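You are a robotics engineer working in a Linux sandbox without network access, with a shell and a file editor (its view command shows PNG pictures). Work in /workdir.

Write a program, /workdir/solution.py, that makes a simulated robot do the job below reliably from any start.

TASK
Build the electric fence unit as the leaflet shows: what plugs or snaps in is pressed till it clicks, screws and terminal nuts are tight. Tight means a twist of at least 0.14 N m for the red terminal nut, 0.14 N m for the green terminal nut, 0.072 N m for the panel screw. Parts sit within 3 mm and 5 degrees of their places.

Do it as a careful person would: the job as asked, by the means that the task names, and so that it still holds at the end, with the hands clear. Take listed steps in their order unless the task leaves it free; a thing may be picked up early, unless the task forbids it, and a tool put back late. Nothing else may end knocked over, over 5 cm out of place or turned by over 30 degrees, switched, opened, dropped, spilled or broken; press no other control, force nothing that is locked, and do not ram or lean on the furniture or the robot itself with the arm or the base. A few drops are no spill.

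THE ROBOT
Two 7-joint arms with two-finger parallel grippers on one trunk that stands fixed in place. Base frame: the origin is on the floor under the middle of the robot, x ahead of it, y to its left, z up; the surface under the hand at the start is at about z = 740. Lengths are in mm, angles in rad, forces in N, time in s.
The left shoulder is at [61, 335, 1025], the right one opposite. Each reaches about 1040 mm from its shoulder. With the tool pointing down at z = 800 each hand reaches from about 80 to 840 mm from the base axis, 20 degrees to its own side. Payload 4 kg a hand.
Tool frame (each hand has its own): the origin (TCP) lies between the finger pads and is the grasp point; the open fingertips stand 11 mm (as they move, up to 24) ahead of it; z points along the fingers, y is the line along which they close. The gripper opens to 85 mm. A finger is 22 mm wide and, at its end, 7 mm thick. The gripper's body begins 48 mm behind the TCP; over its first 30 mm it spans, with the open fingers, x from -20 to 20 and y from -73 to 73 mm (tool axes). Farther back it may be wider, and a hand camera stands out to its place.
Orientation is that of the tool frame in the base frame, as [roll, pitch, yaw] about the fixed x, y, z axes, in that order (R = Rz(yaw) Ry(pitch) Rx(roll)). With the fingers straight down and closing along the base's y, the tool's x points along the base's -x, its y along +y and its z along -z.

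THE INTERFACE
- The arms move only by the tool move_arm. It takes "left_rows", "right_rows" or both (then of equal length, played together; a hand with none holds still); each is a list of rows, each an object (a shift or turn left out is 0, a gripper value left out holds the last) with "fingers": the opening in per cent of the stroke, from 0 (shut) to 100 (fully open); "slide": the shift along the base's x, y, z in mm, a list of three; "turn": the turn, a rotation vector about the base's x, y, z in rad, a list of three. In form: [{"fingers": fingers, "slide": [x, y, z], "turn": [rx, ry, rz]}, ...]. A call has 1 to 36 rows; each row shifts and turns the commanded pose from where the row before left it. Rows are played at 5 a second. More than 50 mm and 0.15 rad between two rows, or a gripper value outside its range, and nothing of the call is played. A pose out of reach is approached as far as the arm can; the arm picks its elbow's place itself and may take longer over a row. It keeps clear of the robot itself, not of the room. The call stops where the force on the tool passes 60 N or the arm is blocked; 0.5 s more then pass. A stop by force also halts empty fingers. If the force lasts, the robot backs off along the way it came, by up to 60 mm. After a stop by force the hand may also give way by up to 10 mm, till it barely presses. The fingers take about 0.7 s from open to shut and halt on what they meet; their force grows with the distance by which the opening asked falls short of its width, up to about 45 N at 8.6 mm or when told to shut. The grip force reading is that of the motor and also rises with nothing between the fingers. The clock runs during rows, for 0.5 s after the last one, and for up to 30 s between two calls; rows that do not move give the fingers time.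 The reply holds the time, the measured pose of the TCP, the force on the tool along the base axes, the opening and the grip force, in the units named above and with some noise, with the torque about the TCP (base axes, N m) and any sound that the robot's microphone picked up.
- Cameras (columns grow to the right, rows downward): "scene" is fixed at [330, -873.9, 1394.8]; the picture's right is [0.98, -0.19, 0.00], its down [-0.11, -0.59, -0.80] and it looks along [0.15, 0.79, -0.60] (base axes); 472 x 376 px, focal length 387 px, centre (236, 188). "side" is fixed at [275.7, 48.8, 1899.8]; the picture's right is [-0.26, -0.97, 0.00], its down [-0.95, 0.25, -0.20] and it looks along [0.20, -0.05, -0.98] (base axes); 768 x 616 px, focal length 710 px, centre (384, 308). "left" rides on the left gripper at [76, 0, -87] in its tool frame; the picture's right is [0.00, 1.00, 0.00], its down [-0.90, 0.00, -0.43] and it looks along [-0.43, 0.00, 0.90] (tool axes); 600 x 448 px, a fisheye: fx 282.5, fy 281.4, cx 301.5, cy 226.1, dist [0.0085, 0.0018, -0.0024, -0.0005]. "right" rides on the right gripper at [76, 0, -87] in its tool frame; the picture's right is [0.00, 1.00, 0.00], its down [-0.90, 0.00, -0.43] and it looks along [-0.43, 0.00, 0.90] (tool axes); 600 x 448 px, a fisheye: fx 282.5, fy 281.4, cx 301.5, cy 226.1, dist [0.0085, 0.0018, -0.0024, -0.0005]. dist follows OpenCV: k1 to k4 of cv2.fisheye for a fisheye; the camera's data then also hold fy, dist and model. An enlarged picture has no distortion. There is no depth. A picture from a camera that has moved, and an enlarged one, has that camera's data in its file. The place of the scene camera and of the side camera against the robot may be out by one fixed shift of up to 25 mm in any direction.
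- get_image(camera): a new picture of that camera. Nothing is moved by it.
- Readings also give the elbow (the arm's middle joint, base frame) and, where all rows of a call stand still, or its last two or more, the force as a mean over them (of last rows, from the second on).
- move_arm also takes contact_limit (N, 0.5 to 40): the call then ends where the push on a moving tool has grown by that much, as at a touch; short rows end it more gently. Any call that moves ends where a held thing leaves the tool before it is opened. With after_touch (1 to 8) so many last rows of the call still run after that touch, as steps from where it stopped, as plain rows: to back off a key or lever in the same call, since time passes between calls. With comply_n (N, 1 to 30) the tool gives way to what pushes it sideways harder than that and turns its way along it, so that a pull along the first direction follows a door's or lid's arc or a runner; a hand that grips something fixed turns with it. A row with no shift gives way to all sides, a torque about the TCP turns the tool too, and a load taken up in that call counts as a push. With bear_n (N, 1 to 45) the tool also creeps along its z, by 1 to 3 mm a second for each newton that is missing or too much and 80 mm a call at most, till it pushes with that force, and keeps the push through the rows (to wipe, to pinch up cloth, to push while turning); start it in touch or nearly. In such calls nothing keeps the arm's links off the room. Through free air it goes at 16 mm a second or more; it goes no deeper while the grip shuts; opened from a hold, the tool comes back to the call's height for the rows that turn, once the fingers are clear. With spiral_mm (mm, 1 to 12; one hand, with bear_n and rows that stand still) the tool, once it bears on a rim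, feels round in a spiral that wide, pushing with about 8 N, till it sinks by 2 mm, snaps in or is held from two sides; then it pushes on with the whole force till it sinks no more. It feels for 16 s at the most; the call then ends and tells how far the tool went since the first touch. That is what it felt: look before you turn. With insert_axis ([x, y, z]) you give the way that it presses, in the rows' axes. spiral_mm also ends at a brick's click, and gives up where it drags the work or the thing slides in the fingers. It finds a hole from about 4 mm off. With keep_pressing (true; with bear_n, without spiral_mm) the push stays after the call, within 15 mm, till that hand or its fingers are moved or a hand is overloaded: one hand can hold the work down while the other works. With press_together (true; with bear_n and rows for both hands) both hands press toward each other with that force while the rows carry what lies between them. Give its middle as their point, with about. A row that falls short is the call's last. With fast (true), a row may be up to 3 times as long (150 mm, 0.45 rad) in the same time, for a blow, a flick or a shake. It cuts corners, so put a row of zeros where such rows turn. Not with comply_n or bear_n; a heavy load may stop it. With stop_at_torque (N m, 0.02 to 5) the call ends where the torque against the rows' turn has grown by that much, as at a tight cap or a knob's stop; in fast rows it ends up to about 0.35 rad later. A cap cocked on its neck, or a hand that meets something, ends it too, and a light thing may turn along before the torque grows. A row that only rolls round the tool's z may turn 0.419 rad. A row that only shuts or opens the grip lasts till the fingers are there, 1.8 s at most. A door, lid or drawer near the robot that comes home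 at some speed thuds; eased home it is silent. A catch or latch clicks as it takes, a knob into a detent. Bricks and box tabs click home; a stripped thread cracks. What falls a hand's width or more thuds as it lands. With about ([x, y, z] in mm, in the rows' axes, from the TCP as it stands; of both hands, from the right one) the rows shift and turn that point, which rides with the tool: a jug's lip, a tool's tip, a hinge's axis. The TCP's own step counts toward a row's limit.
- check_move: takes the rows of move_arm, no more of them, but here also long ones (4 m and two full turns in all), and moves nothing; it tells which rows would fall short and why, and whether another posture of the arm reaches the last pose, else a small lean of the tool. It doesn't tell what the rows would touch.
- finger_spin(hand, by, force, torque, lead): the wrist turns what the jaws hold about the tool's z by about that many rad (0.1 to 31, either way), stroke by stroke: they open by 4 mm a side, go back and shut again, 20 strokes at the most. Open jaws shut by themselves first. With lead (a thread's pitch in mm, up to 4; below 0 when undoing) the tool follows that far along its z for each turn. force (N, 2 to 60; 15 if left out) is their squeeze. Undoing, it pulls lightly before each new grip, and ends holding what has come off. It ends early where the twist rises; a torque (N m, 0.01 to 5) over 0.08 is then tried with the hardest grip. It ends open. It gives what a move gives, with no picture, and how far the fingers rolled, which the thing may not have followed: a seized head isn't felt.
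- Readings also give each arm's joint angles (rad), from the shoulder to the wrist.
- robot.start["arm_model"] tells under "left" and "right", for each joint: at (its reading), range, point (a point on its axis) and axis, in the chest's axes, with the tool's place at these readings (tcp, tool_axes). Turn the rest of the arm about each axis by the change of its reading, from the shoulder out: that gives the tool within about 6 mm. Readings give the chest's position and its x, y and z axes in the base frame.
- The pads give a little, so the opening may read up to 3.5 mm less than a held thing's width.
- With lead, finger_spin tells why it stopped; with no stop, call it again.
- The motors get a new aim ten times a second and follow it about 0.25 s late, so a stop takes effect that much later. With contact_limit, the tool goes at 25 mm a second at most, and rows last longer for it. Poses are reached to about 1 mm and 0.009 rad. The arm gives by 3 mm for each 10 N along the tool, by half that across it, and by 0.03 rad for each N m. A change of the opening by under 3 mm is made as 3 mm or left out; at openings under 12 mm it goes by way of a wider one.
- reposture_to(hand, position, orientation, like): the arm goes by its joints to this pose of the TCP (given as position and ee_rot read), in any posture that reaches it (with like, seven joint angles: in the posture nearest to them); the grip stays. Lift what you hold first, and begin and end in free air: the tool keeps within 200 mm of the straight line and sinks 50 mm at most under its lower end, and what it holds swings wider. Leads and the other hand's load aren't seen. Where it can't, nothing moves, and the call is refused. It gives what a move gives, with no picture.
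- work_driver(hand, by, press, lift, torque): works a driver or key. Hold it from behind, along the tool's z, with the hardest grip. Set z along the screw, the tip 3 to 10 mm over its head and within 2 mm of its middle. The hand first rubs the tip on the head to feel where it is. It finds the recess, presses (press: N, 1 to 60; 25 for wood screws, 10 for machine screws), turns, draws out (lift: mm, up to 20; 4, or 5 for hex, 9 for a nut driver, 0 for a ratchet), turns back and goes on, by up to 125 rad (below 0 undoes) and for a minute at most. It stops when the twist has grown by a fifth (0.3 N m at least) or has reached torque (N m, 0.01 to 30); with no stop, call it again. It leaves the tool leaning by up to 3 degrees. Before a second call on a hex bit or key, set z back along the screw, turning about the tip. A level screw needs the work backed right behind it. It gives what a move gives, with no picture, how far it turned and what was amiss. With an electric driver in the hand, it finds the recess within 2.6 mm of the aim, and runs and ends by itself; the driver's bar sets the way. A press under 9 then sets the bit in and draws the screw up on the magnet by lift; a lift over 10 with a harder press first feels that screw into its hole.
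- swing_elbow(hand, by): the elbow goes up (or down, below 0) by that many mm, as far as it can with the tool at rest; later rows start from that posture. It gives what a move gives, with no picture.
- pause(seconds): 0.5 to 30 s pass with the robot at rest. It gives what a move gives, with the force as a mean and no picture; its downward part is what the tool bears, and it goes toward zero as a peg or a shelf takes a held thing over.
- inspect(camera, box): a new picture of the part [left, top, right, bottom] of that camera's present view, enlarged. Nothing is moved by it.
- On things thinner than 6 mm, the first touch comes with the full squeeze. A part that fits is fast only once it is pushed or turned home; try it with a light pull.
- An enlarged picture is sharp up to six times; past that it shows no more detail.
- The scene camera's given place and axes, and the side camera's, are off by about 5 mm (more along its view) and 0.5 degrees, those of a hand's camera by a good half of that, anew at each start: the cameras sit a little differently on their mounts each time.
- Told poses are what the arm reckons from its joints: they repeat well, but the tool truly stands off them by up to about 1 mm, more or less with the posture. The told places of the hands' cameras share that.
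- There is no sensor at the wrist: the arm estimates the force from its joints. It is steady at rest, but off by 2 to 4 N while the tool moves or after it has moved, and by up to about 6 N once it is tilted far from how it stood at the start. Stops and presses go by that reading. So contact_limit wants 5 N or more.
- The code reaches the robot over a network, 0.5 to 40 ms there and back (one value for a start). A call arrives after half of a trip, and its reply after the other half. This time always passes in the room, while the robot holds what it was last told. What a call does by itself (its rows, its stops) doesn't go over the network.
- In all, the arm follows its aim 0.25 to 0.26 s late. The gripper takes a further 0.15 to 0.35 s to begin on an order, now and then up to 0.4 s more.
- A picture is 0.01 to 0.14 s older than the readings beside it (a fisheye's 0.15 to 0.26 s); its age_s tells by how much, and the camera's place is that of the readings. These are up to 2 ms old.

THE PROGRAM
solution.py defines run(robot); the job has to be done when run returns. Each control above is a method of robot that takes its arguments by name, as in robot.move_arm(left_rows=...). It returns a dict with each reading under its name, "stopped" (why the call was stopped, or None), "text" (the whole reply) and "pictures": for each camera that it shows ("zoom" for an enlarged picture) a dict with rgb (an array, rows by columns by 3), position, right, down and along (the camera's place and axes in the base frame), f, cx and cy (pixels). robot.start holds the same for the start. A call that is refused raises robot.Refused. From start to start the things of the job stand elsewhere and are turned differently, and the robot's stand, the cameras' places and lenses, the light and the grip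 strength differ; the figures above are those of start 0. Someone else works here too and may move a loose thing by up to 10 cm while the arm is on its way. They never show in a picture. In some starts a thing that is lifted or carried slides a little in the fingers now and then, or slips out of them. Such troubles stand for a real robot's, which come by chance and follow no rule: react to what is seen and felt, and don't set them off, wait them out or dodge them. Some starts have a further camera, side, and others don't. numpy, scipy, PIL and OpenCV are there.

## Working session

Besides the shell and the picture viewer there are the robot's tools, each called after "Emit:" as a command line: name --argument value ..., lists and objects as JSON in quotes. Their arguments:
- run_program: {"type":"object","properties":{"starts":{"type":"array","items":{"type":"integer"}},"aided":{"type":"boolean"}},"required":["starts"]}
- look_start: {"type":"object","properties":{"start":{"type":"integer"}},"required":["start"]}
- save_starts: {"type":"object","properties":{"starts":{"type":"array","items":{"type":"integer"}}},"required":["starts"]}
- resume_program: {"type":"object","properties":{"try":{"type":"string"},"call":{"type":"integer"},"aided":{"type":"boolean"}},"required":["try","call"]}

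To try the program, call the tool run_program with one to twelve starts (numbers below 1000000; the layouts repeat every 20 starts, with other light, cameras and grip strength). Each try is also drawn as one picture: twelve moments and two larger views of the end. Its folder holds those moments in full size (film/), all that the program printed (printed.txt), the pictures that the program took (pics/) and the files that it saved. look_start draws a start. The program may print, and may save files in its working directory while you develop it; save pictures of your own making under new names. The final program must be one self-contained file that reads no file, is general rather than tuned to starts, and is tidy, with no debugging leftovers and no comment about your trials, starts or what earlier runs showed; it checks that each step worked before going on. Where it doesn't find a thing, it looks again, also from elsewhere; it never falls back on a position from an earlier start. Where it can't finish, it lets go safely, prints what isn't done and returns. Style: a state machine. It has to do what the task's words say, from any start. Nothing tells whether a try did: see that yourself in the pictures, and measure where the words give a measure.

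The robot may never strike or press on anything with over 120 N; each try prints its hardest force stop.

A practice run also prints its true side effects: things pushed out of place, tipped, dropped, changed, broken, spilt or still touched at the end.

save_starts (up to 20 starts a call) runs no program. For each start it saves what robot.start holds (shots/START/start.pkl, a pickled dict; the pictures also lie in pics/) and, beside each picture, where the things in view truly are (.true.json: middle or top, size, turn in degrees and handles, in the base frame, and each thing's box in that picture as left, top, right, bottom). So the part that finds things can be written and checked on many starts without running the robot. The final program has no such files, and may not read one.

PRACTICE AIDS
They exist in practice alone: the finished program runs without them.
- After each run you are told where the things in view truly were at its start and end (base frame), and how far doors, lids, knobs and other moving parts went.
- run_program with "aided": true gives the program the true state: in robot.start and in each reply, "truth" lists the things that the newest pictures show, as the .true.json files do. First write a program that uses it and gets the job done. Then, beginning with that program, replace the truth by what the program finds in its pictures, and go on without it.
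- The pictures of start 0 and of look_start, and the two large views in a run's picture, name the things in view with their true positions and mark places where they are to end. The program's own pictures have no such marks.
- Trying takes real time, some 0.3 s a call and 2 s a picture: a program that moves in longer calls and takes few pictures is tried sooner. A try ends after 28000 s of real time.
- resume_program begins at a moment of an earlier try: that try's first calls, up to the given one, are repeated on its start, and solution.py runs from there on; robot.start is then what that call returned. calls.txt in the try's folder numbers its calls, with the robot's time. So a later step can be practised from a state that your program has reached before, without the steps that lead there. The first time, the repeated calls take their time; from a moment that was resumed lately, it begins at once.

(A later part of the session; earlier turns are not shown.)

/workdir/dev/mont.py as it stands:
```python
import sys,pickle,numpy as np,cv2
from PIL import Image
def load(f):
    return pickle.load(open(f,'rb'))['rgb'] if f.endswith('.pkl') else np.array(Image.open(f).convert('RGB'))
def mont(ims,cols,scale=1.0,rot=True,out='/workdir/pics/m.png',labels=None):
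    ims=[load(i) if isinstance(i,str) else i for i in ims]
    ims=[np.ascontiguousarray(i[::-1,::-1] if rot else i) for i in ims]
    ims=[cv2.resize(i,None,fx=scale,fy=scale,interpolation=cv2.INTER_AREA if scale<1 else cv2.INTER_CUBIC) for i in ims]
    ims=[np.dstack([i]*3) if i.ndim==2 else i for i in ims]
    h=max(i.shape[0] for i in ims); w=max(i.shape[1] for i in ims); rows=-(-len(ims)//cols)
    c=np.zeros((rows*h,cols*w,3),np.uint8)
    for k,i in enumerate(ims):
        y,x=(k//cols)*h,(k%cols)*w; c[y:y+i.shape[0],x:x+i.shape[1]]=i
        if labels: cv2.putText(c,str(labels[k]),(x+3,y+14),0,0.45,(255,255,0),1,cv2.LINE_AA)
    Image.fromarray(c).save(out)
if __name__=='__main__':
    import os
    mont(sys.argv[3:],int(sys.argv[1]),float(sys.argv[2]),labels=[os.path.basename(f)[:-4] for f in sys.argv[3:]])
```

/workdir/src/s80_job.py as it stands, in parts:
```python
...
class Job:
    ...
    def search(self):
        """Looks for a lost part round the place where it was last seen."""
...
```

View /workdir/pics/m.png

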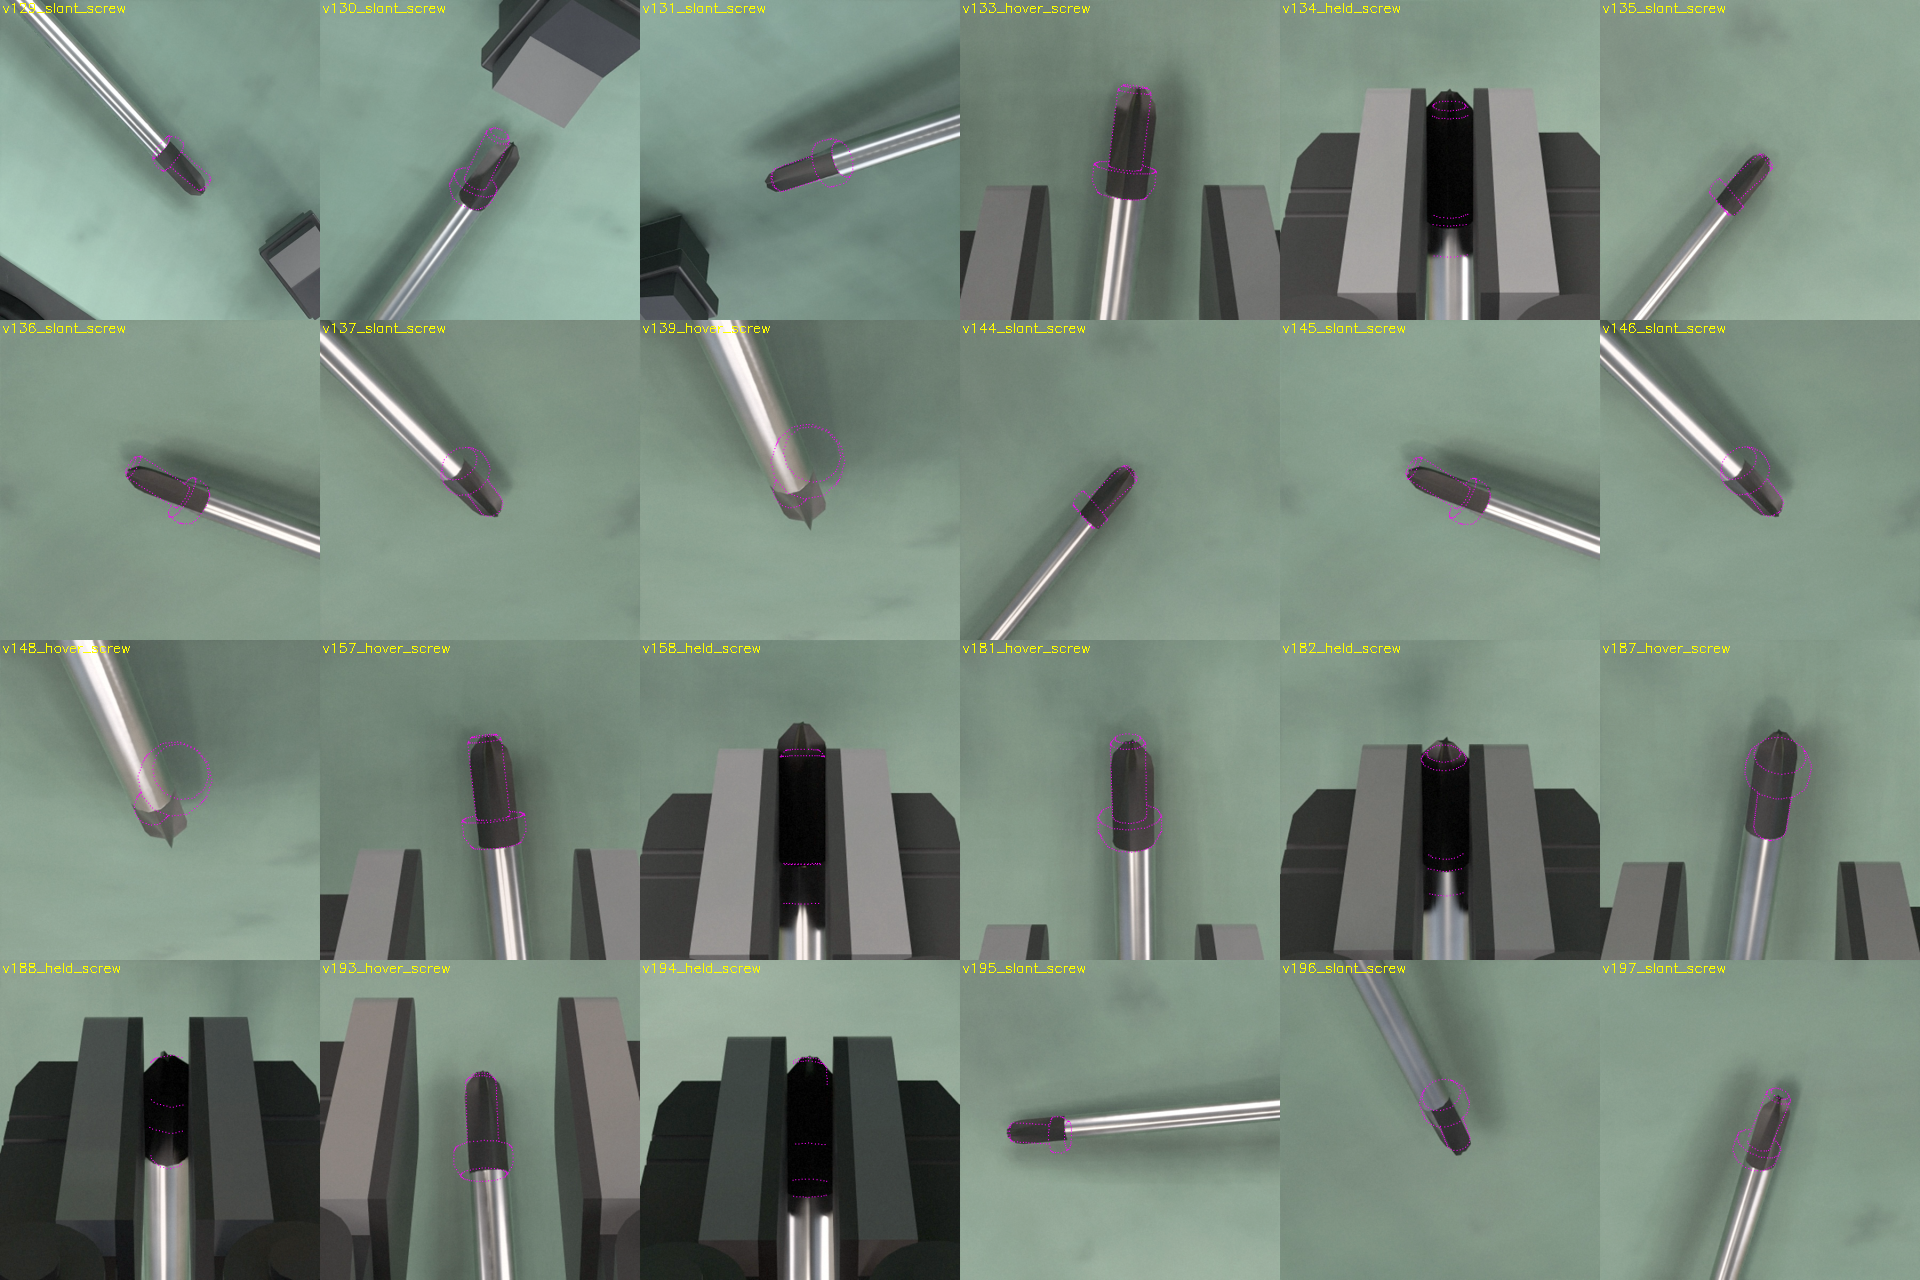

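```bash
cd /workdir/dev; cat dv.py; cat ldrop.py; cat x12.py; cat drops.py; ls -t | head -30
```

```text
"""dev loader: exec the src modules, plus drawing helpers"""
import glob,pickle,sys,os
sys.path.insert(0,'/workdir/dev')
for f in sorted(glob.glob('/workdir/src/s*.py')):
    exec(compile(open(f).read(),f,'exec'),globals())
from mont import mont
View.rgb=property(lambda v:v.image.rgb)
np.set_printoptions(precision=2,suppress=True,linewidth=200)
_a=0.445
MOUNT0=np.eye(4); MOUNT0[:3,:3]=np.array([[0,1,0],[-np.cos(_a),0,-np.sin(_a)],[-np.sin(_a),0,np.cos(_a)]]).T; MOUNT0[:3,3]=(76.3,0,-87.4)
def told(p):
    T=np.eye(4); T[:3,:3]=Rotation.from_matrix(np.stack([p['right'],p['down'],p['along']],1)).as_matrix(); T[:3,3]=p['position']; return T
def draw(view,items,up=1,gamma=0.8,crop=None):
    im=(255*(view.rgb/255.)**gamma).astype(np.uint8)
    if up!=1: im=cv2.resize(im,None,fx=up,fy=up,interpolation=cv2.INTER_CUBIC)
    allu=[]
    for model,T in items:
        o=Outline(view,model,T,3.0/up*1.5)
        for u in o.uv:
            q=np.round((u+0.5)*up-0.5).astype(int); im[q[1],q[0]]=(255,0,255)
        allu.append((o.uv+.5)*up)
    if crop is not None and len(np.vstack(allu)):
        u=np.vstack(allu); c=(u.min(0)+u.max(0))/2; x,y=np.clip(c-crop/2,0,np.array(im.shape[1::-1])-crop).astype(int); im=im[y:y+crop,x:x+crop]
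    return im
def mount(pos,rv):
    M=pose(turn=np.array(rv)/1000)@MOUNT0; M[:3,3]=pos; return M
M0={'right':mount((75.7,0.8,-88.2),(-2.97,1.84,1.56)),'left':mount((75.6,0,-87.9),(-1.8,1.7,1.7))}
def v6(n,h):
    p=pickle.load(open(f'/workdir/runs/006_start0/{n}.pkl','rb')); tool=told(p)@inverse(MOUNT0)
    tool[:3,3]-={'right':(-.35,-.4,.3),'left':(-.75,-.8,-.45)}[h]
    return View(p,tool@M0[h])
def ortho_grid(v,T,hx,hy,z,res,step):
    X,Y=np.meshgrid(np.arange(hx,-hx,-res),np.arange(hy,-hy,-res),indexing='ij')
    im=sample(v.rgb,v.project(carry(T,np.stack([X,Y,0*X+z],-1)))).astype(np.uint8).copy()
    for a in np.arange(-(hx//step)*step,hx,step):
        r=min(int((hx-a)/res),len(im)-1); im[r,::5]=(255,0,255); cv2.putText(im,f'{a:g}',(0,r),0,0.35,(0,0,255))
    for a in np.arange(-(hy//step)*step,hy,step):
        c=min(int((hy-a)/res),im.shape[1]-1); im[::5,c]=(255,0,255); cv2.putText(im,f'{a:g}',(c,10),0,0.35,(0,0,255))
    return im
def ldpk(f):
    rgb,lens,cam,tool,Ts=pickle.load(open(f if f[0]=='/' else '/workdir/runs/'+f+'.pk','rb'))
    v=View(dict(rgb=rgb,f=1,cx=0,cy=0),cam); vars(v.lens).update(lens); v.tool=tool; v.Ts=Ts; return v
def draw2(view,items,gamma=0.8,col=(255,0,255)):
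    im=(255*(view.rgb/255.)**gamma).astype(np.uint8)
    for m,T in items:
        for u in np.round(Outline(view,m,T,6).uv).astype(int): im[u[1]:u[1]+2,u[0]:u[0]+2]=col
    return im
def truth(s):
    import json
    out={}
    for f in glob.glob(f'/workdir/shots/{s%20}/pics/*.true.json'):
        d=json.load(open(f))
        for t in d['things']: out[(t['name'],*t['centre'])]=t
    return list(out.values())
def housing_of(s):
    t=[t for t in truth(s) if t['name'].endswith('fuse')][0]
    return flat_pose(t['centre'][0]+175,t['centre'][1]+(225 if t['name'][0]=='r' else 265),740)
def ldvw(f):
    d=pickle.load(open(f if f[0]=='/' else '/workdir/runs/'+f+'.vw','rb'))
    rgb=cv2.imdecode(d['png'],1); t=table_colour(rgb)
    v=View(dict(rgb=rgb,f=1,cx=0,cy=0),d['camera'],(),TABLE_RGB if t is None else t); vars(v.lens).update(d['lens']); v.tool=d['tool']; v.handname=d['hand']; v.extra=d
    v.blockers=[(gripper_model(d['opening'],False),v.tool)]
    return v

PAL={'table':(0,70,50),'wood':(110,80,40),'metal':(120,120,200),'white':(200,200,200),'grey':(255,255,255),'black':(0,0,0),'red':(255,0,0),'gold':(150,150,0),'orange':(255,120,0),'amber':(255,190,0),'yellow':(255,255,0),'green':(0,255,0),'blue':(0,80,255)}
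def classes(v):
    im=np.zeros_like(v.rgb); im[:]=(255,0,255)
    for k in ('wood','metal','white','grey','black','table','red','gold','orange','amber','yellow','green','blue'): im[v.mask(k)]=PAL[k]
    return im

KINDS={k.name:k for k in list(globals().values()) if isinstance(k,Kind)}
def _model(n,opening): return KINDS[n].model if n in KINDS else RACK if n=='rack' else EMPTY_HOUSING if n=='empty' else gripper_model(round(opening),False)
def lv(f):
    """load a debug view written by dbg.keep; f may be a glob below runs/"""
    f=sorted(glob.glob(f if f[0]=='/' else '/workdir/runs/'+f))[0]; d=pickle.load(open(f,'rb'))
    v=View(dict(rgb=cv2.imdecode(d['jpg'],1),f=1,cx=0,cy=0),d['camera'],(),d['table_rgb']); vars(v.lens).update(d['lens']); v.tool=d['tool']
    v.blockers=[(_model(n,d['opening']),T) for n,T in d['blockers']]; v.items=[(_model(n,d['opening']),T) for n,T in d['items']]; v.names=[n for n,_ in d['items']]
    v.held=d['held']; v.opening=d['opening']; v.file=os.path.basename(f)[:-3]; return v
def show(files,cols=3,size=420,overlay=True,out='/workdir/pics/m.png'):
    import PIL.Image
    ims=[]
    for f in files:
        v=lv(f) if isinstance(f,str) else f
        im=draw2(v,v.items if overlay else []); s=size/max(im.shape[:2]); im=cv2.resize(im,None,fx=s,fy=s,interpolation=cv2.INTER_AREA)
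        c=np.zeros((size,size,3),np.uint8); c[:im.shape[0],:im.shape[1]]=im; cv2.putText(c,getattr(v,'file',''),(2,12),0,0.45,(255,255,0)); ims.append(c)
    while len(ims)%cols: ims.append(0*ims[0])
    PIL.Image.fromarray(np.vstack([np.hstack(ims[i:i+cols]) for i in range(0,len(ims),cols)])).save(out)
def debug(fn=print):
    """enable the '#D note' lines of s50..s70 in this module"""
    import re
    globals()['note']=fn
    for f in ('s50_find','s60_bench','s70_plan'):
        exec(compile(re.sub(r'(?m)^( *)#D ',r'\1',open(f'/workdir/src/{f}.py').read()),f,'exec'),globals())
from dv import *
def drops(runs=('029_start100','029_start103','029_start105','029_start82','029_start66','029_start72')):
    out=[]
    for r in runs:
        for f in sorted(glob.glob(f'/workdir/runs/{r}/drop_*.pk')):
            d=pickle.load(open(f,'rb')); d['run']=r; out.append(d)
    return out
def dviews(d,name):
    out=[]
    for n in range(d['first'],d['last']+1):
        g=glob.glob(f"/workdir/runs/{d['run']}/v{n:03d}_{name}_*")
        if g: out.append(lv(g[0]))
    return out
def dbench(d):
    st=d['state']; b=Bench(); b.housing,b.rack,b.table,b.unknown,b.clutter=st['housing'],st['rack'],st['table'],st['unknown'],st['clutter']
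    b.fitted=[(KINDS[n],T) for n,T in st['fitted']]; b.loose=[Part(KINDS[n],T,s) for n,T,s in st['loose']]; return b
if __name__=='__main__':
    D=drops(); vs=[]
    for i,d in enumerate(D):
        t=d['true']; H=d['state']['housing']
        print(i,d['run'][9:],d['kind'],'drop',carry(inverse(H),d['drop'][:3,3]).round(),'true',t and (carry(inverse(H),t['centre']).round(),t['yaw'],t['tilt']),len(dviews(d,'dsight')))
from ldrop import *
import time,PIL.Image
debug(); D=drops(); idx=list(map(int,sys.argv[1:])) or range(len(D))
for i in idx:
    d=D[i]; b=dbench(d); kind=KINDS[d['kind']]; t=d['true']; H=b.housing
    inv=inverse(H)
    def get(name):
        vs=dviews(d,name)
        for v in vs: v.blockers=[x for x in v.blockers if x[0].high[2]<30 and x[0].low[2]<-50]+b.unit()
        return vs
    if not t or not get('dsight'): continue
    c=np.array(t['centre'],float); t0=time.time()
    if kind is PANEL: T=shifted(d['drop'],(TABLE+45-d['drop'][2,3])*UP); f=0
    else:
        L=strays(get('dsearch'),kind,H)
        if not L: print(i,kind.name,'none'); continue
        f,m=min(L,key=lambda l:np.linalg.norm(l[1]-c)); m=m if np.linalg.norm(m-c)<(28 if kind.size.max()>40 else 12) else c+(2,2,4); T=pose(m-kind.model.middle)
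    t1=time.time(); vs=get('dsight')[:3]
    F,score=disentangle(vs,kind,T)
    print(i,kind.name,f'full {f:.2f}','start err',(carry(T,kind.model.middle)-c).round(),'end err',(carry(F,kind.model.middle)-c).round(),'tilt',round(lean_of(F)/DEG),t['tilt'],f'score {score:.2f}',f'{t1-t0:.0f}+{time.time()-t1:.0f}s',flush=True)
    pickle.dump(F,open(f'/tmp/fit{i}.pk','wb'))
# deliberate drops, to practise the recovery
MODES = {(590, -50): 'panel', (540, -50): 'panel', (540, 0): 0, (640, 50): 2, (690, 50): 4, (640, 100): 6,
         (690, -50): 'T1', (590, 100): 'T1', (540, 150): 'T2', (640, 150): 'T2'}
LIMIT = 1350
_X = dict(mode=None, truth={})
_choose, _carry, _search, _look = Job.choose, Job.carry, Job.search, Hand.look
def choose(self):
    if _X['mode'] is None:
        c = self.bench.housing[:2, 3]
        _X['mode'] = m = MODES[min(MODES, key=lambda k: np.linalg.norm(c - k))]
        _X['rng'] = np.random.default_rng(int(abs(c[0] * 1000)))
        rng = _X['rng']
        if m in ('panel', 'T2'):
            rest = [self.todo[9:][i] for i in rng.permutation(11)]
            self.todo = [self.todo[8]] + rest
        elif m == 'T1':
            first = [self.todo[i] for i in ((3, 6, 5, 7, 4, 0, 1, 2, 8) if c[1] < 0 else (0, 1, 2, 3, 7, 5, 6, 4, 8))]
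            self.todo = first
        else:
            self.todo = [s for s in self.todo[:9] if m > 3 or s.parent is not BOARD]
        note('MODE', m)
    if _D['t'] > LIMIT: return None
    return _choose(self)
def _inside(job, p, more): 
    q = carry(inverse(job.bench.housing), p); return abs(q[0]) < 85 + more and abs(q[1]) < 120 + more
def carry_(self):
    m, rng, hand, step = _X['mode'], _X['rng'], self.hand, self.todo[0]
    n = STEPS.index(step); over = m not in ('T1', 'T2', 'T') and (m != 'M' or rng.random() < 0.6)
    if self.progress.takes > 1 or (m in ('panel', 'T2') and n == 8) or (isinstance(m, int) and n < m): return _carry(self)
    go = hand.go; mid = carry(self.held, self.part.kind.model.middle); early = not over and rng.random() < 0.3
    def drop(poses, i):
        rows = hand.rows(poses[:i + 1]); rows[max(i - 1, 0)]['fingers'] = float(min(100, (hand.opening + 14) / 0.85))
        hand.read(self.robot.move_arm(**{hand.name + '_rows': rows})); hand.play([], rest=3); hand.grip(0)
        _X['drop'] = hand.pose @ self.held; _X['over'] = over
        note('DROP', self.part.kind.name, carry(inverse(self.bench.housing), carry(hand.pose, mid)), 'over' if over else 'table')
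        raise Setback('dropped')
    def go2(poses, opening=None, **o):
        if 'rest' not in o:
            if early: drop(poses, int(rng.integers(len(poses))))
            return go(poses, opening, **o)
        if over and rng.random() < 0.3:
            go(poses, opening, **o); drop([shifted(hand.pose, (*rng.normal(0, 1, 2), -3))], 0)
        ok = [i for i, T in enumerate(poses) if _inside(self, carry(T, mid), (0 if n != 8 else 60) if over else 15) == over]
        drop(poses, int(rng.choice(ok)) if ok else 0)
    hand.go = go2
    try: return _carry(self)
    finally: del hand.go
def _truth(job):
    t = job.robot.get_image(camera='scene').get('truth') or []
    t2 = job.robot.get_image(camera=job.hand.name).get('truth') or []
    t, t2 = (x.get('things', x) if isinstance(x, dict) else x for x in (t, t2))
    return list({(x['name'], *x['centre']): x for x in [*t, *t2]}.values())
_NAMES = {'panel': 'unit panel', 'red rocker': 'rocker', 'black rocker': 'rocker'}
def _where(job):
    kind = job.part.kind; known = [carry(T, mdl.middle) for mdl, T in job.bench.placed() if mdl.high[2] == kind.model.high[2]] + _X.setdefault('gone', [])
    c = [x for x in _truth(job) if _NAMES.get(kind.name, kind.name) in x['name'] and all(np.linalg.norm(np.array(x['centre']) - k) > 5 for k in known)]
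    return min(c, key=lambda x: np.linalg.norm(np.array(x['centre']) - _X['drop'][:3, 3])) if c else None
def search(self):
    if 'drop' not in _X: return _search(self)
    true = _where(self); note('TRUTH', true and (carry(inverse(self.bench.housing), true['centre']), true['centre'], true['yaw'], true['tilt']))
    if not _X['over'] or CLOSED:
        del _X['drop']; return _search(self)
    place = np.array([*self.part.middle[:2], TABLE]); kind = self.part.kind; b = self.bench
    hand = self.use_nearest(place); sets = {}; n0 = _D['n']
    for name, centre, dist in (('dsearch', place, 320), ('dunit', carry(b.housing, 50 * UP), 280)):
        views = []
        for x, y in SEARCH_GRID:
            hand.fly(hand.viewpoint(centre + (x, y, 0), dist), self.relief, STROKE); views.append(hand.look(box=CLEAR_VIEW))
        keep(self, name, views, b.placed())
    true = _where(self)
    if true and true['centre'][2] > 700:
        _X['gone'].append(np.array(true['centre'], float))
        part = self.part; part.pose = shifted(np.eye(4), np.array(true['centre']) - kind.model.middle)
        try:
            hand = self.use_nearest(part.middle)
            hand.fly(hand.viewpoint(part.middle, 200 + 0.7 * kind.size.max()), self.relief, STROKE)
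            views = [hand.look_at(kind.model, part.pose, 20)]
            for slant in (0.75, 1.05):
                if len(views) < 3: views += itertools.islice(self.slant_views(slant, 20), 2)
            keep(self, 'dsight', views, b.placed())
        except Setback as e: note('views failed', e)
    pickle.dump(dict(kind=kind.name, drop=_X.pop('drop'), true=true, first=n0 + 1, last=_D['n'], state=_state(self)), open(f'drop_{n0 + 1:03d}.pk', 'wb'))
    self.todo.pop(0); self.progress = Progress(); self.plan = None
    return self.choose
CLOSED = False
carry_.__name__ = 'carry'
Job.choose, Job.carry, Job.search = choose, carry_, search
x20.py
x19.py
tins.py
x18.py
odd.py
sumlog.py
found48.pk
found72.pk
x17.py
x16.py
x15.py
found61.pk
found68.pk
found49.pk
found66.pk
found47.pk
found82.pk
found46.pk
found81.pk
found34.pk
found77.pk
found26.pk
found23.pk
found74.pk
found20.pk
x14.py
dbg.py
tplan.py
x13.py
x12.py
```

```bash
cd /workdir; cat src/s30_view.py
```

```text
# ----------------------------------------------------------------------------
# Pictures, and fitting models to their edges
# ----------------------------------------------------------------------------

EDGE_NOISE = 1.5
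TABLE_RGB = np.array([119, 150, 135], np.float32) / 255
# Ranges of hue, saturation and value, once the picture is balanced on the table's green.
COLOURS = {
    "table": [(128, 175, 0.125, 0.29, 0.2, 9)],
    "wood": [(15, 43, 0.17, 0.58, 0.15, 9), (43, 54, 0.17, 0.4, 0.15, 9)],
    "red": [(-25, 16, 0.28, 1, 0.15, 9)],
    "orange": [(16, 38, 0.55, 1, 0.35, 9), (16, 56, 0.3, 1, 0.62, 9)],
    "amber": [(33, 56, 0.55, 1, 0.4, 9), (36, 70, 0.28, 1, 0.62, 9)],
    "gold": [(30, 66, 0.3, 1, 0.3, 9)],
    "yellow": [(42, 72, 0.48, 1, 0.3, 9), (44, 76, 0.28, 1, 0.62, 9)],
    "green": [(75, 148, 0.28, 1, 0.2, 9), (75, 134, 0.17, 1, 0.2, 9)],
    "blue": [(200, 235, 0.4, 1, 0.2, 9)],
    "black": [(-60, 300, 0, 0.16, 0, 0.54), (-60, 300, 0, 0.5, 0, 0.22)],
    "grey": [(-60, 300, 0, 0.125, 0.42, 9)],
    "white": [(-60, 300, 0, 0.125, 0.3, 9)],
    "metal": [(-60, 300, 0, 0.135, 0, 9)],
}
GLARE = ((246, 150, 0), (255, 255, 200))
COLOUR_BITS = {name: 1 << k for k, name in enumerate(COLOURS)}
COLOUR_BITS["ground"] = COLOUR_BITS["table"] | COLOUR_BITS["wood"]


def table_colour(rgb):
    """The table's colour in a picture, whatever the camera's cast; None where too little of it shows."""
    pixels = (rgb[::4, ::4].reshape(-1, 3).astype(np.float32) + 0.5) / 255
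    red, green, blue = np.log(pixels).T
    table = (np.abs(green - (red + blue) / 2 - 0.17) < 0.1) & (np.abs(red - blue + 0.1) < 0.24) & (pixels[:, 1] > 0.15)
    return np.median(pixels[table], 0) if table.mean() > 0.15 else None


class Lens:
    """A camera's projection. Pixel places are array indices."""

    def __init__(self, picture):
        self.f = np.array([picture["f"], picture.get("fy", picture["f"])], float)
        self.centre = np.array([picture["cx"], picture["cy"]], float) - 0.5
        self.dist = picture.get("dist")
        self.size = np.array(picture["rgb"].shape[1::-1])

    def bend(self, angle):
        k, a2 = self.dist, angle * angle
        return angle * (1 + a2 * (k[0] + a2 * (k[1] + a2 * (k[2] + a2 * k[3]))))

    def project(self, p):
        if self.dist is None:
            return self.centre + self.f * p[..., :2] / np.maximum(p[..., 2:], 1e-3)
        r = np.linalg.norm(p[..., :2], axis=-1, keepdims=True) + 1e-9
        return self.centre + self.f * p[..., :2] / r * self.bend(np.arctan2(r, p[..., 2:]))

    def ray(self, uv):
        m = (np.asarray(uv, float) - self.centre) / self.f
        if self.dist is None:
            return unit(np.concatenate([m, np.ones_like(m[..., :1])], -1))
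        r = np.linalg.norm(m, axis=-1, keepdims=True) + 1e-9
        angle = r
        for _ in range(3):
            angle = angle + r - self.bend(angle)
        return np.concatenate([m / r * np.sin(angle), np.cos(angle)], -1)

    def shows(self, uv, border=3):
        inside = ((uv >= border) & (uv <= self.size - 1 - border)).all(-1)
        if self.dist is not None:
            inside &= np.linalg.norm((uv - self.centre) / self.f, axis=-1) < 1.03
        return inside


class Image:
    """A picture's pixels, and which of the colours each one has, as bits."""

    def __init__(self, rgb, table_rgb):
        self.rgb, self.table_rgb = np.asarray(rgb, np.uint8), table_rgb
        balanced = cv2.GaussianBlur(self.rgb.astype(np.float32), (0, 0), 0.7) * (TABLE_RGB / table_rgb / 255)
        hue, saturation, value = cv2.split(cv2.cvtColor(balanced, cv2.COLOR_RGB2HSV))
        hsv = cv2.merge([(hue + 60) % 360 - 60, saturation, value])
        self.colours = np.zeros(hue.shape, np.uint16)
        for name, ranges in COLOURS.items():
            self.colours[np.any([cv2.inRange(hsv, r[::2], r[1::2]) for r in ranges], 0)] |= COLOUR_BITS[name]
        self.colours[cv2.inRange(self.rgb, *GLARE) > 0] |= sum(COLOUR_BITS[name] for name in ("orange", "amber", "yellow"))

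    @functools.lru_cache(7)
    def slopes(self, blur):
        """The gradients of the three channels, along the columns and the rows."""
        soft = cv2.GaussianBlur(16 * np.sqrt(self.rgb.astype(np.float32) + 12), (0, 0), blur)
        return [cv2.Sobel(soft, cv2.CV_32F, dx, 1 - dx, ksize=1) / 2 for dx in (1, 0)]


class View:
    """A picture, the poses of its camera and of the tool, and the (model, pose) pairs that stand in its way."""

    def __init__(self, picture, camera, blockers=(), table_rgb=TABLE_RGB, tool=None):
        self.lens = Lens(picture)
        self.image = Image(picture["rgb"], table_rgb)
        self.camera, self.tool = camera, tool
        self.blockers = list(blockers)

    @property
    def eye(self):
        return self.camera[:3, 3]

    def project(self, points):
        return self.lens.project((points - self.eye) @ self.camera[:3, :3])

    def ray(self, uv):
        return self.lens.ray(uv) @ self.camera[:3, :3].T

    def on_level(self, uv, z):
        way = self.ray(uv)
        return self.eye + way * (z - self.eye[2]) / np.minimum(way[..., 2:], -1e-3)

    def mm_per_pixel(self, point):
        depth = (point - self.eye) @ self.camera[:3, 2] if self.lens.dist is None else np.linalg.norm(point - self.eye)
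        return max(depth, 1.0) / self.lens.f[0]

    def open_to(self, points, margin=1.0):
        """Which points are in the picture with no blocker before them."""
        free = self.lens.shows(self.project(points))
        for model, T in self.blockers:
            back = inverse(T)
            free[free] = ~model.hides(carry(back, self.eye), carry(back, points[free]), margin)
        return free

    def behind(self, blockers):
        """This view with more things in its way."""
        other = copy.copy(self)
        other.blockers = self.blockers + list(blockers)
        return other

    def mask(self, *colours):
        """Which pixels have one of these colours."""
        return self.image.colours & sum(COLOUR_BITS[colour] for colour in colours) > 0

    def index(self, uv):
        column, row = np.moveaxis(np.clip(np.round(uv), 0, self.lens.size - 1).astype(int), -1, 0)
        return row, column

    def has_colour(self, colour, uv):
        return self.image.colours[self.index(uv)] & COLOUR_BITS[colour] > 0

    def contrast(self, uv, normals, blur):
        """How strongly the colour changes across lines with these normals, as the height of a step."""
        gx, gy = (sample(g, uv) for g in self.image.slopes(blur))
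        across = gx * normals[..., :1] + gy * normals[..., 1:]
        along = gy * normals[..., :1] - gx * normals[..., 1:]
        return 2.5 * blur * np.maximum(np.linalg.norm(across, axis=-1) - np.linalg.norm(along, axis=-1), 0)


def sample(image, uv):
    """Bilinear samples of an image at an array of pixel places of any shape."""
    flat = np.asarray(uv, np.float32).reshape(-1, 2)
    grid = np.zeros((len(flat) // 512 + 1, 512, 2), np.float32)
    grid.reshape(-1, 2)[:len(flat)] = flat
    got = cv2.remap(image, grid, None, cv2.INTER_LINEAR, borderMode=cv2.BORDER_REPLICATE)
    return got.reshape(-1, *image.shape[2:])[:len(flat)].reshape(*uv.shape[:-1], *image.shape[2:])


class Outline:
    """The edge points of a model that a view should show, and where it does show them."""

    def __init__(self, view, model, T, pixels=5.0, margin=1.0):
        self.view = view
        self.scale = view.mm_per_pixel(carry(T, model.middle))
        points, ways, trust = model.seen_edges(carry(inverse(T), view.eye), pixels * self.scale)
        free = view.open_to(carry(T, points), margin)
        self.points, ways, self.trust = points[free], ways[free], trust[free]
        self.uv = view.project(carry(T, self.points))
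        tangent = unit(view.project(carry(T, self.points + 0.1 * ways)) - self.uv)
        self.normals = np.stack([-tangent[:, 1], tangent[:, 0]], 1)
        self.expected = len(self.points)

    def snap(self, reach):
        """Moves each point to the best edge within `reach` pixels; drops those that have none."""
        steps = np.arange(-reach - 1, reach + 1.01, 0.5)
        places = self.uv[:, None] + steps[:, None] * self.normals[:, None]
        c = self.view.contrast(places, self.normals[:, None], 1.0)
        left, mid, right = c[:, :-2], c[:, 1:-1], c[:, 2:]
        worth = np.where((mid >= left) & (mid > right) & (mid > 5), np.sqrt(np.minimum(mid, 60)), 0)
        worth = worth * np.exp(-0.5 * (steps[1:-1] / (0.7 * reach)) ** 2)
        rows, best = np.arange(len(c)), worth.argmax(1)
        left, mid, right = left[rows, best], mid[rows, best], right[rows, best]
        offset = steps[best + 1] + 0.25 * (left - right) / np.minimum(left - 2 * mid + right, -1e-6)
        keep = worth[rows, best] > 0
        self.uv = (self.uv + offset[:, None] * self.normals)[keep]
        self.points, self.normals = self.points[keep], self.normals[keep]
        self.weights = np.minimum(mid[keep] / 25, 1)
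        return self

    def misses(self, T, camera=None):
        """Distances in pixels from the model's edges at pose T to the edges found."""
        camera = self.view.camera if camera is None else camera
        uv = self.view.lens.project(carry(inverse(camera) @ T, self.points))
        return ((uv - self.uv) * self.normals).sum(1)


def robust_fit(misses, weights, x, spread, scale, rounds=4):
    """Least squares that ignores outliers; x has a prior of mean 0 and the given spread."""
    spread = np.maximum(np.asarray(spread, float), 1e-6)
    for _ in range(rounds):
        r = misses(x)
        J = np.stack([(misses(x + 1e-4 * e) - r) / 1e-4 for e in np.eye(len(x))], 1)
        w = weights / (1 + (r / scale) ** 2) ** 2 / EDGE_NOISE ** 2
        information = J.T @ (w[:, None] * J) + np.diag(spread ** -2)
        x = x - np.linalg.solve(information, J.T @ (w * r) + x / spread ** 2)
    return x


def moved(T, centre, axes, shift, turn):
    """T, turned about a centre and shifted, both in the given axes (columns)."""
    return shifted(turned_about(T, centre, axes @ turn), axes @ shift)


def search_pose(views, model, T, span, axes=LEVEL, beam=10):
    """The pose that lays most of the model's edges on the views' edges. `span` is how far from T it
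    may lie along the three axes, and how far it may be turned about the third."""
    outlines = [o for o in (Outline(v, model, T) for v in views) if o.expected]
    if not outlines:
        return T
    centre = carry(T, model.middle)
    radius = np.linalg.norm(model.high - model.low) / 2
    span = np.array(span, float) * (1, 1, 1, radius)
    pixel = min(o.scale for o in outlines)
    step = max(span.max() / 4, pixel)
    moves = np.array(list(itertools.product(*(np.arange(-n, n + 1) for n in np.round(span / step))))) * step
    nearby = np.array(list(itertools.product(*((-1, 0, 1) if s else (0,) for s in span))))
    while True:
        cos, sin = np.cos(moves[:, 3:] / radius), np.sin(moves[:, 3:] / radius)
        scores = []
        for o in outlines:
            blur = 2.0 ** max(round(math.log2(0.6 * step / o.scale)), 0)
            some = slice(None, None, int(max(blur / 2, o.expected / 250, 1)))
            x, y, z = ((carry(T, o.points[some]) - centre) @ axes).T
            points = moves[:, None, :3] + np.stack([cos * x - sin * y, sin * x + cos * y, z + 0 * cos], -1)
            contrast = o.view.contrast(o.view.project(centre + points @ axes.T), o.normals[some], blur)
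            scores.append(np.average(contrast / (contrast + 15), 1, o.trust[some]))
        best = moves[np.argsort(-np.average(scores, 0, [o.expected for o in outlines]))[:beam]]
        if step <= 1.2 * pixel:
            return moved(T, centre, axes, best[0, :3], UP * best[0, 3] / radius)
        step /= 2
        moves = np.unique((best[:, None] + step * nearby).reshape(-1, 4).round(6), axis=0)


def fit_pose(views, model, T, spread, reach_mm=1.5, axes=LEVEL):
    """Moves a model to the edges in the views. `spread` is how far it may shift along the axes and turn
    about them. Gives the pose, and the share of the model's visible edges that is found there."""
    x, centre = np.zeros(6), carry(T, model.middle)

    def at(x):
        return moved(T, centre, axes, x[:3], x[3:])

    scales = np.array([v.mm_per_pixel(centre) for v in views])
    reach_mm = max(reach_mm, 3 * scales.min())
    while True:
        reaches = np.maximum(reach_mm / scales, 2)
        outlines = [Outline(v, model, at(x)).snap(round(reach)) for v, reach in zip(views, reaches)]
        weights, counts = np.concatenate([o.weights for o in outlines]), [len(o.weights) for o in outlines]
        if len(weights) < 8:
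            return T, 0.0

        def misses(x):
            return np.concatenate([o.misses(at(x)) for o in outlines])

        x = robust_fit(misses, weights, x, spread, np.repeat(reaches / 2, counts), 3)
        if reaches.max() <= 2:
            near = np.abs(misses(x)) < np.repeat(np.maximum(1.2, 0.3 / scales), counts)
            return at(x), near.sum() / sum(o.expected for o in outlines)
        reach_mm *= 0.6
```

```bash
cd /workdir; cat > dev/x21.py <<'E'
import glob,re,collections
op=collections.defaultdict(list)
for f in sorted(glob.glob('/workdir/runs/0[23][0-9]_start*/log.txt')):
    if not re.search('/(028|029|030|031)_',f): continue
    run=f.split('/')[3]; L=[l.rstrip()[:260] for l in open(f)]
    kind=None; width=None; rough=False
    for i,l in enumerate(L):
        m=re.match(r'(\d+) == (\w+) (.*?)( \[.*)?$',l)
        if m: kind=m.group(3)
        m2=re.search(r'plan .*grasp [-\d.]+ ([\d.]+) lean',l)
        if m2: width=float(m2.group(1)); rough='rough' in l
        if m and m.group(2)=='take':
            w=float(re.search(r' w ([\d.]+)',L[i+1]).group(1))
            if not rough: op[kind].append((round(w-width,1),run[:3]+'_'+run[9:]))
        if '  made out' in l:
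            s=next((x for x in L[i+1:i+3] if ' sight ' in x),'')
            nxt=[x for x in L[i+1:i+90] if not x.startswith('      ~') and re.search('SETBACK|in hand|hover|made out',x)][:3]
            out=[]
            for x in nxt:
                if 'made out' in x: break
                out.append('SB:'+x.split('SETBACK')[1][:32] if 'SETBACK' in x else ('hand '+' '.join(x.split()[-2:]) if 'in hand' in x else 'hov '+x.split()[-1]))
            print(run[:3],run[9:],l.split()[0],kind,'|',' '.join(l.split()[3:]),'lean',re.search(r'lean (\d+)',s).group(1) if s else '?','|',*out)
for k,v in op.items():
    v=sorted(v); print(k,len(v),v[:3],v[len(v)//2][0],v[-2:])
E
python3 dev/x21.py | cut -c1-170
```

```text
030 66 1255 black rocker | 0.85 lean 0 | hov 0.94 hand 0.9 0.9 hov 0.86
030 66 1343 black rocker | 0.87 lean 0 | hov 0.94 hand 0.93 0.93 hov 0.92
030 66 1550 display | 0.83 lean 0 | hov 0.66 hand 0.9 0.9 hov 0.9
030 68 205 capacitor | 0.79 lean 0 | hov 0.87 hand 0.97 0.98 hov 0.91
030 68 358 siren | 0.8 lean 0 | hov 0.81 hand 0.9 0.9 hov 0.99
030 68 453 relay | 0.82 lean 0 | hov 1.0 hand 0.99 0.98 hand 0.94 0.9
030 68 1328 red rocker | 0.81 lean 0 | hov 0.86 hand 0.86 0.86 hov 0.87
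030 68 1498 black rocker | 0.87 lean 0 | hov 0.86 hand 0.84 0.49 hov 0.94
030 72 1078 red rocker | 0.81 lean 0 | hov 0.92 hand 0.95 0.95 hov 0.0
030 72 1150 black rocker | 0.88 lean 0 | hov 0.91 hand 0.9 0.91 hov 0.87
030 72 1384 display | 0.87 lean 0 | hov 0.85 hand 0.98 0.98 hov 0.94
030 74 462 panel | askew 0.92 lean 0 | hand 0.87 0.87 hov 0.77 hand 0.94 0.34
030 74 1312 black rocker | 0.86 lean 0 | hov 0.93 hand 0.9 0.9 hov 1.0
030 74 1397 knob | 0.63 lean 0 | hov 0.9 hand 0.87 0.87 hov 0.78
030 77 200 capacitor | 0.81 lean 0 | hov 0.97 hand 0.95 0.95 hov 0.87
030 77 404 relay | 0.83 lean 0 | hov 0.99 hand 0.99 0.99 hand 0.88 0.88
030 77 564 panel | askew 0.94 lean 0 | hand 0.86 0.86 hov 0.71 hand 0.99 0.26
030 77 1884 red rocker | 0.78 lean 0 | hov 0.85 hand 0.94 0.94 hand 0.91 0.92
030 77 2020 black rocker | 0.82 lean 0 | hov 0.91 hand 0.95 0.68 hand 0.91 0.91
030 77 2242 display | 0.87 lean 0 | hov 0.86 hand 0.9 0.9 hov 0.92
030 81 271 board | 0.64 lean 0 | hov 0.61 hand 0.85 0.85 hov 0.81
030 81 1615 display | 0.86 lean 0 | hov 0.9 hand 0.98 0.98 hov 0.92
030 82 355 relay | 0.83 lean 0 | hov 0.99 hand 0.95 0.96 hand 0.99 0.92
030 82 1254 red rocker | 0.74 lean 0 | hov 0.95 hand 0.85 0.49 hov 0.94
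030 82 1518 display | askew 0.84 lean 16 | hand 0.98 0.98
030 82 1587 display | 0.88 lean 0 | hov 0.92 hand 0.98 0.98 hov 0.95
030 85 1300 red nut | 0.55 lean 89 | hov 0.76 hand 0.85 0.47
030 85 1342 red nut | 0.91 lean 0 | hov 0.94 SB: the right hand was stopped: sto
030 85 1380 red nut | 0.89 lean 180 | hov 0.85 hand 0.95 0.96
030 85 1424 red nut | 0.8 lean 90 | hov 0.85 SB: the left hand was stopped: stop
030 85 1486 red nut | 0.86 lean 0 | hov 0.94 hand 0.84 0.84 hov 0.97
030 90 593 panel | askew 0.93 lean 0 | hand 0.88 0.88 hov 0.81 hand 0.9 0.17
031 120 269 board | 0.67 lean 0 | hov 0.6 hand 0.84 0.84 hov 0.82
031 124 165 transformer | 0.85 lean 0 | hov 0.93 hand 0.97 0.96 hov 0.97
031 129 1138 black rocker | 0.78 lean 0 | hov 0.89 hand 0.91 0.38 hov 0.93
031 129 1340 lamp | 0.85 lean 0 | hov 0.84 hand 0.86 0.87 hov 0.96
031 129 1429 display | 0.76 lean 0 | hov 0.9 hand 0.92 0.92 hov 0.95
031 131 349 relay | 0.68 lean 36 | hov 0.9 hand 0.98 0.98
031 131 411 relay | 0.89 lean 0 | hov 0.99 hand 0.92 0.92 hand 0.97 0.74
031 135 560 screw | 0.31 lean 80 | hov 0.38 hand 0.26 0.41
031 135 622 screw | 0.35 lean 80 | hov 0.13 SB: the screw is no longer where it
031 135 668 screw | 0.35 lean 81 | hov 0.12 SB: the screw is no longer where it
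031 135 714 screw | 0.33 lean 79 | hov 0.34 hand 0.22 0.5
031 135 765 screw | 0.32 lean 80 | hov 0.12 SB: the screw is no longer where it
031 135 810 screw | 0.36 lean 80 | hov 0.12 SB: the screw is no longer where it
031 135 857 screw | 0.36 lean 81 | hov 0.3 hand 0.44 0.44
031 135 912 screw | 0.37 lean 80 | hov 0.39 hand 0.42 0.3
031 135 970 screw | 0.31 lean 80 | hov 0.41 hand 0.47 0.35
031 135 1021 screw | 0.29 lean 79 | SB: the screw is not where it was t
031 135 1059 screw | 0.32 lean 79 | hov 0.39 hand 0.4 0.3
031 135 1108 screw | 0.29 lean 79 | SB: the screw is not where it was t
031 135 1216 screw | 0.48 lean 81 | hov 0.44 hand 0.87 0.28
031 135 1253 screw | 0.55 lean 78 | hov 0.51 hand 0.77 0.78
031 135 1310 screw | 0.59 lean 0 | hov 0.76 SB: the left hand was stopped: stop
031 135 1351 screw | 0.58 lean 0 | hov 0.79 hand 0.96 0.2 hand 0.93 0.18
031 135 2348 knob | 0.69 lean 179 | hov 0.91 hand 0.8 0.81
031 135 2416 knob | 0.44 lean 0 | hov 0.57 hand 0.54 0.55 hand 0.17 0.44
031 135 2495 knob | askew 0.67 lean 90 | hand 0.21 0.26
031 135 2562 knob | 0.59 lean 88 | hov 0.75 hand 0.9 0.9
031 135 2599 knob | 0.59 lean 87 | hov 0.37 hand 0.95 0.76 SB: row 20 steps farther than a row
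031 136 214 capacitor | askew 0.75 lean 0 | hand 0.98 0.98
031 136 283 capacitor | 0.82 lean 0 | hov 0.93 hand 0.97 0.97 hov 0.82
031 136 383 battery | askew 0.82 lean 1 | hand 0.94 0.94
031 136 456 battery | 0.77 lean 0 | hov 0.82 hand 0.49 0.9 hov 0.61
031 136 606 relay | 0.85 lean 90 | hov 0.99 hand 0.93 0.93
031 136 653 relay | 0.81 lean 0 | hov 1.0 hand 1.0 1.0 hov 0.99
031 136 1780 black rocker | 0.87 lean 0 | hov 0.9 hand 0.85 0.51 hov 0.74
031 139 580 screw | askew 0.47 lean 111 | hand 0.07 0.1
031 139 637 screw | 0.04 lean 179 | SB: the screw is not where it was t
031 139 664 screw | askew 0.41 lean 88 | SB: the fingers shut to 0.0 mm on t
031 139 730 screw | askew 0.5 lean 91 | SB: the fingers shut to 0.0 mm on t
031 139 796 screw | askew 0.5 lean 91 | SB: the fingers shut to 0.0 mm on t
031 139 873 screw | askew 0.41 lean 158 | SB: the fingers shut to 0.0 mm on t
031 139 943 screw | askew 0.46 lean 90 | SB: the fingers shut to 0.0 mm on t
031 139 1014 screw | askew 0.46 lean 50 | SB: the fingers shut to 0.0 mm on t
031 139 1080 screw | askew 0.47 lean 86 | SB: the fingers shut to 0.0 mm on t
031 139 1145 screw | askew 0.48 lean 107 | SB: the fingers shut to 0.0 mm on t
031 139 1217 screw | askew 0.42 lean 4 | SB: the fingers shut to 0.0 mm on t
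031 139 1297 screw | askew 0.46 lean 89 | SB: the fingers shut to 0.0 mm on t
transformer 39 [(-0.1, '028_77'), (-0.1, '029_104'), (-0.1, '029_104')] 0.0 [(0.2, '029_66'), (0.2, '030_66')]
capacitor 42 [(-0.1, '028_71'), (-0.1, '031_139'), (0.0, '028_66')] 0.0 [(0.1, '031_131'), (0.1, '031_135')]
battery 39 [(-0.1, '028_77'), (-0.1, '028_77'), (-0.1, '030_77')] 0.0 [(0.1, '031_131'), (0.1, '031_135')]
board 40 [(-0.1, '028_69'), (-0.1, '028_78'), (-0.1, '028_82')] 0.0 [(0.1, '031_138'), (0.1, '031_139')]
siren 33 [(-1.5, '030_72'), (-1.4, '031_133'), (-1.3, '028_71')] -0.2 [(0.2, '031_131'), (0.4, '029_105')]
relay 53 [(-4.4, '028_72'), (-3.3, '028_72'), (-0.2, '031_127')] 0.0 [(0.1, '031_139'), (7.2, '029_104')]
red fuse 49 [(-10.0, '028_72'), (-0.3, '031_120'), (-0.2, '028_72')] -0.1 [(0.2, '029_74'), (0.2, '029_74')]
yellow fuse 32 [(-0.3, '031_120'), (-0.2, '028_77'), (-0.2, '028_81')] -0.1 [(-0.1, '031_135'), (-0.1, '031_139')]
panel 41 [(-0.2, '029_66'), (-0.2, '030_66'), (-0.1, '028_78')] 0.0 [(0.1, '031_135'), (0.1, '031_139')]
screw 73 [(-3.3, '031_135'), (-3.3, '031_135'), (-3.3, '031_135')] -0.2 [(0.2, '031_133'), (0.3, '031_124')]
red rocker 33 [(-3.3, '029_103'), (-1.6, '028_69'), (-1.6, '031_129')] 0.0 [(0.1, '031_131'), (0.4, '030_68')]
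black rocker 99 [(-3.3, '028_78'), (-3.2, '028_77'), (-3.1, '029_119')] 0.0 [(4.1, '028_77'), (4.3, '028_77')]
knob 35 [(-22.2, '029_103'), (-22.2, '029_119'), (-16.3, '031_135')] -0.2 [(0.4, '029_103'), (0.4, '031_127')]
lamp 31 [(-0.7, '030_72'), (-0.7, '031_131'), (-0.6, '029_119')] -0.3 [(0.5, '028_69'), (0.7, '031_120')]
display 30 [(-0.1, '028_69'), (-0.1, '028_69'), (-0.1, '030_77')] 0.0 [(0.2, '030_66'), (0.2, '030_66')]
red nut 30 [(-0.7, '030_66'), (-0.6, '029_100'), (-0.6, '030_68')] -0.2 [(0.2, '031_129'), (0.3, '031_124')]
green nut 26 [(-1.0, '030_66'), (-0.7, '028_69'), (-0.6, '029_103')] -0.2 [(0.2, '028_71'), (0.2, '030_72')]
```

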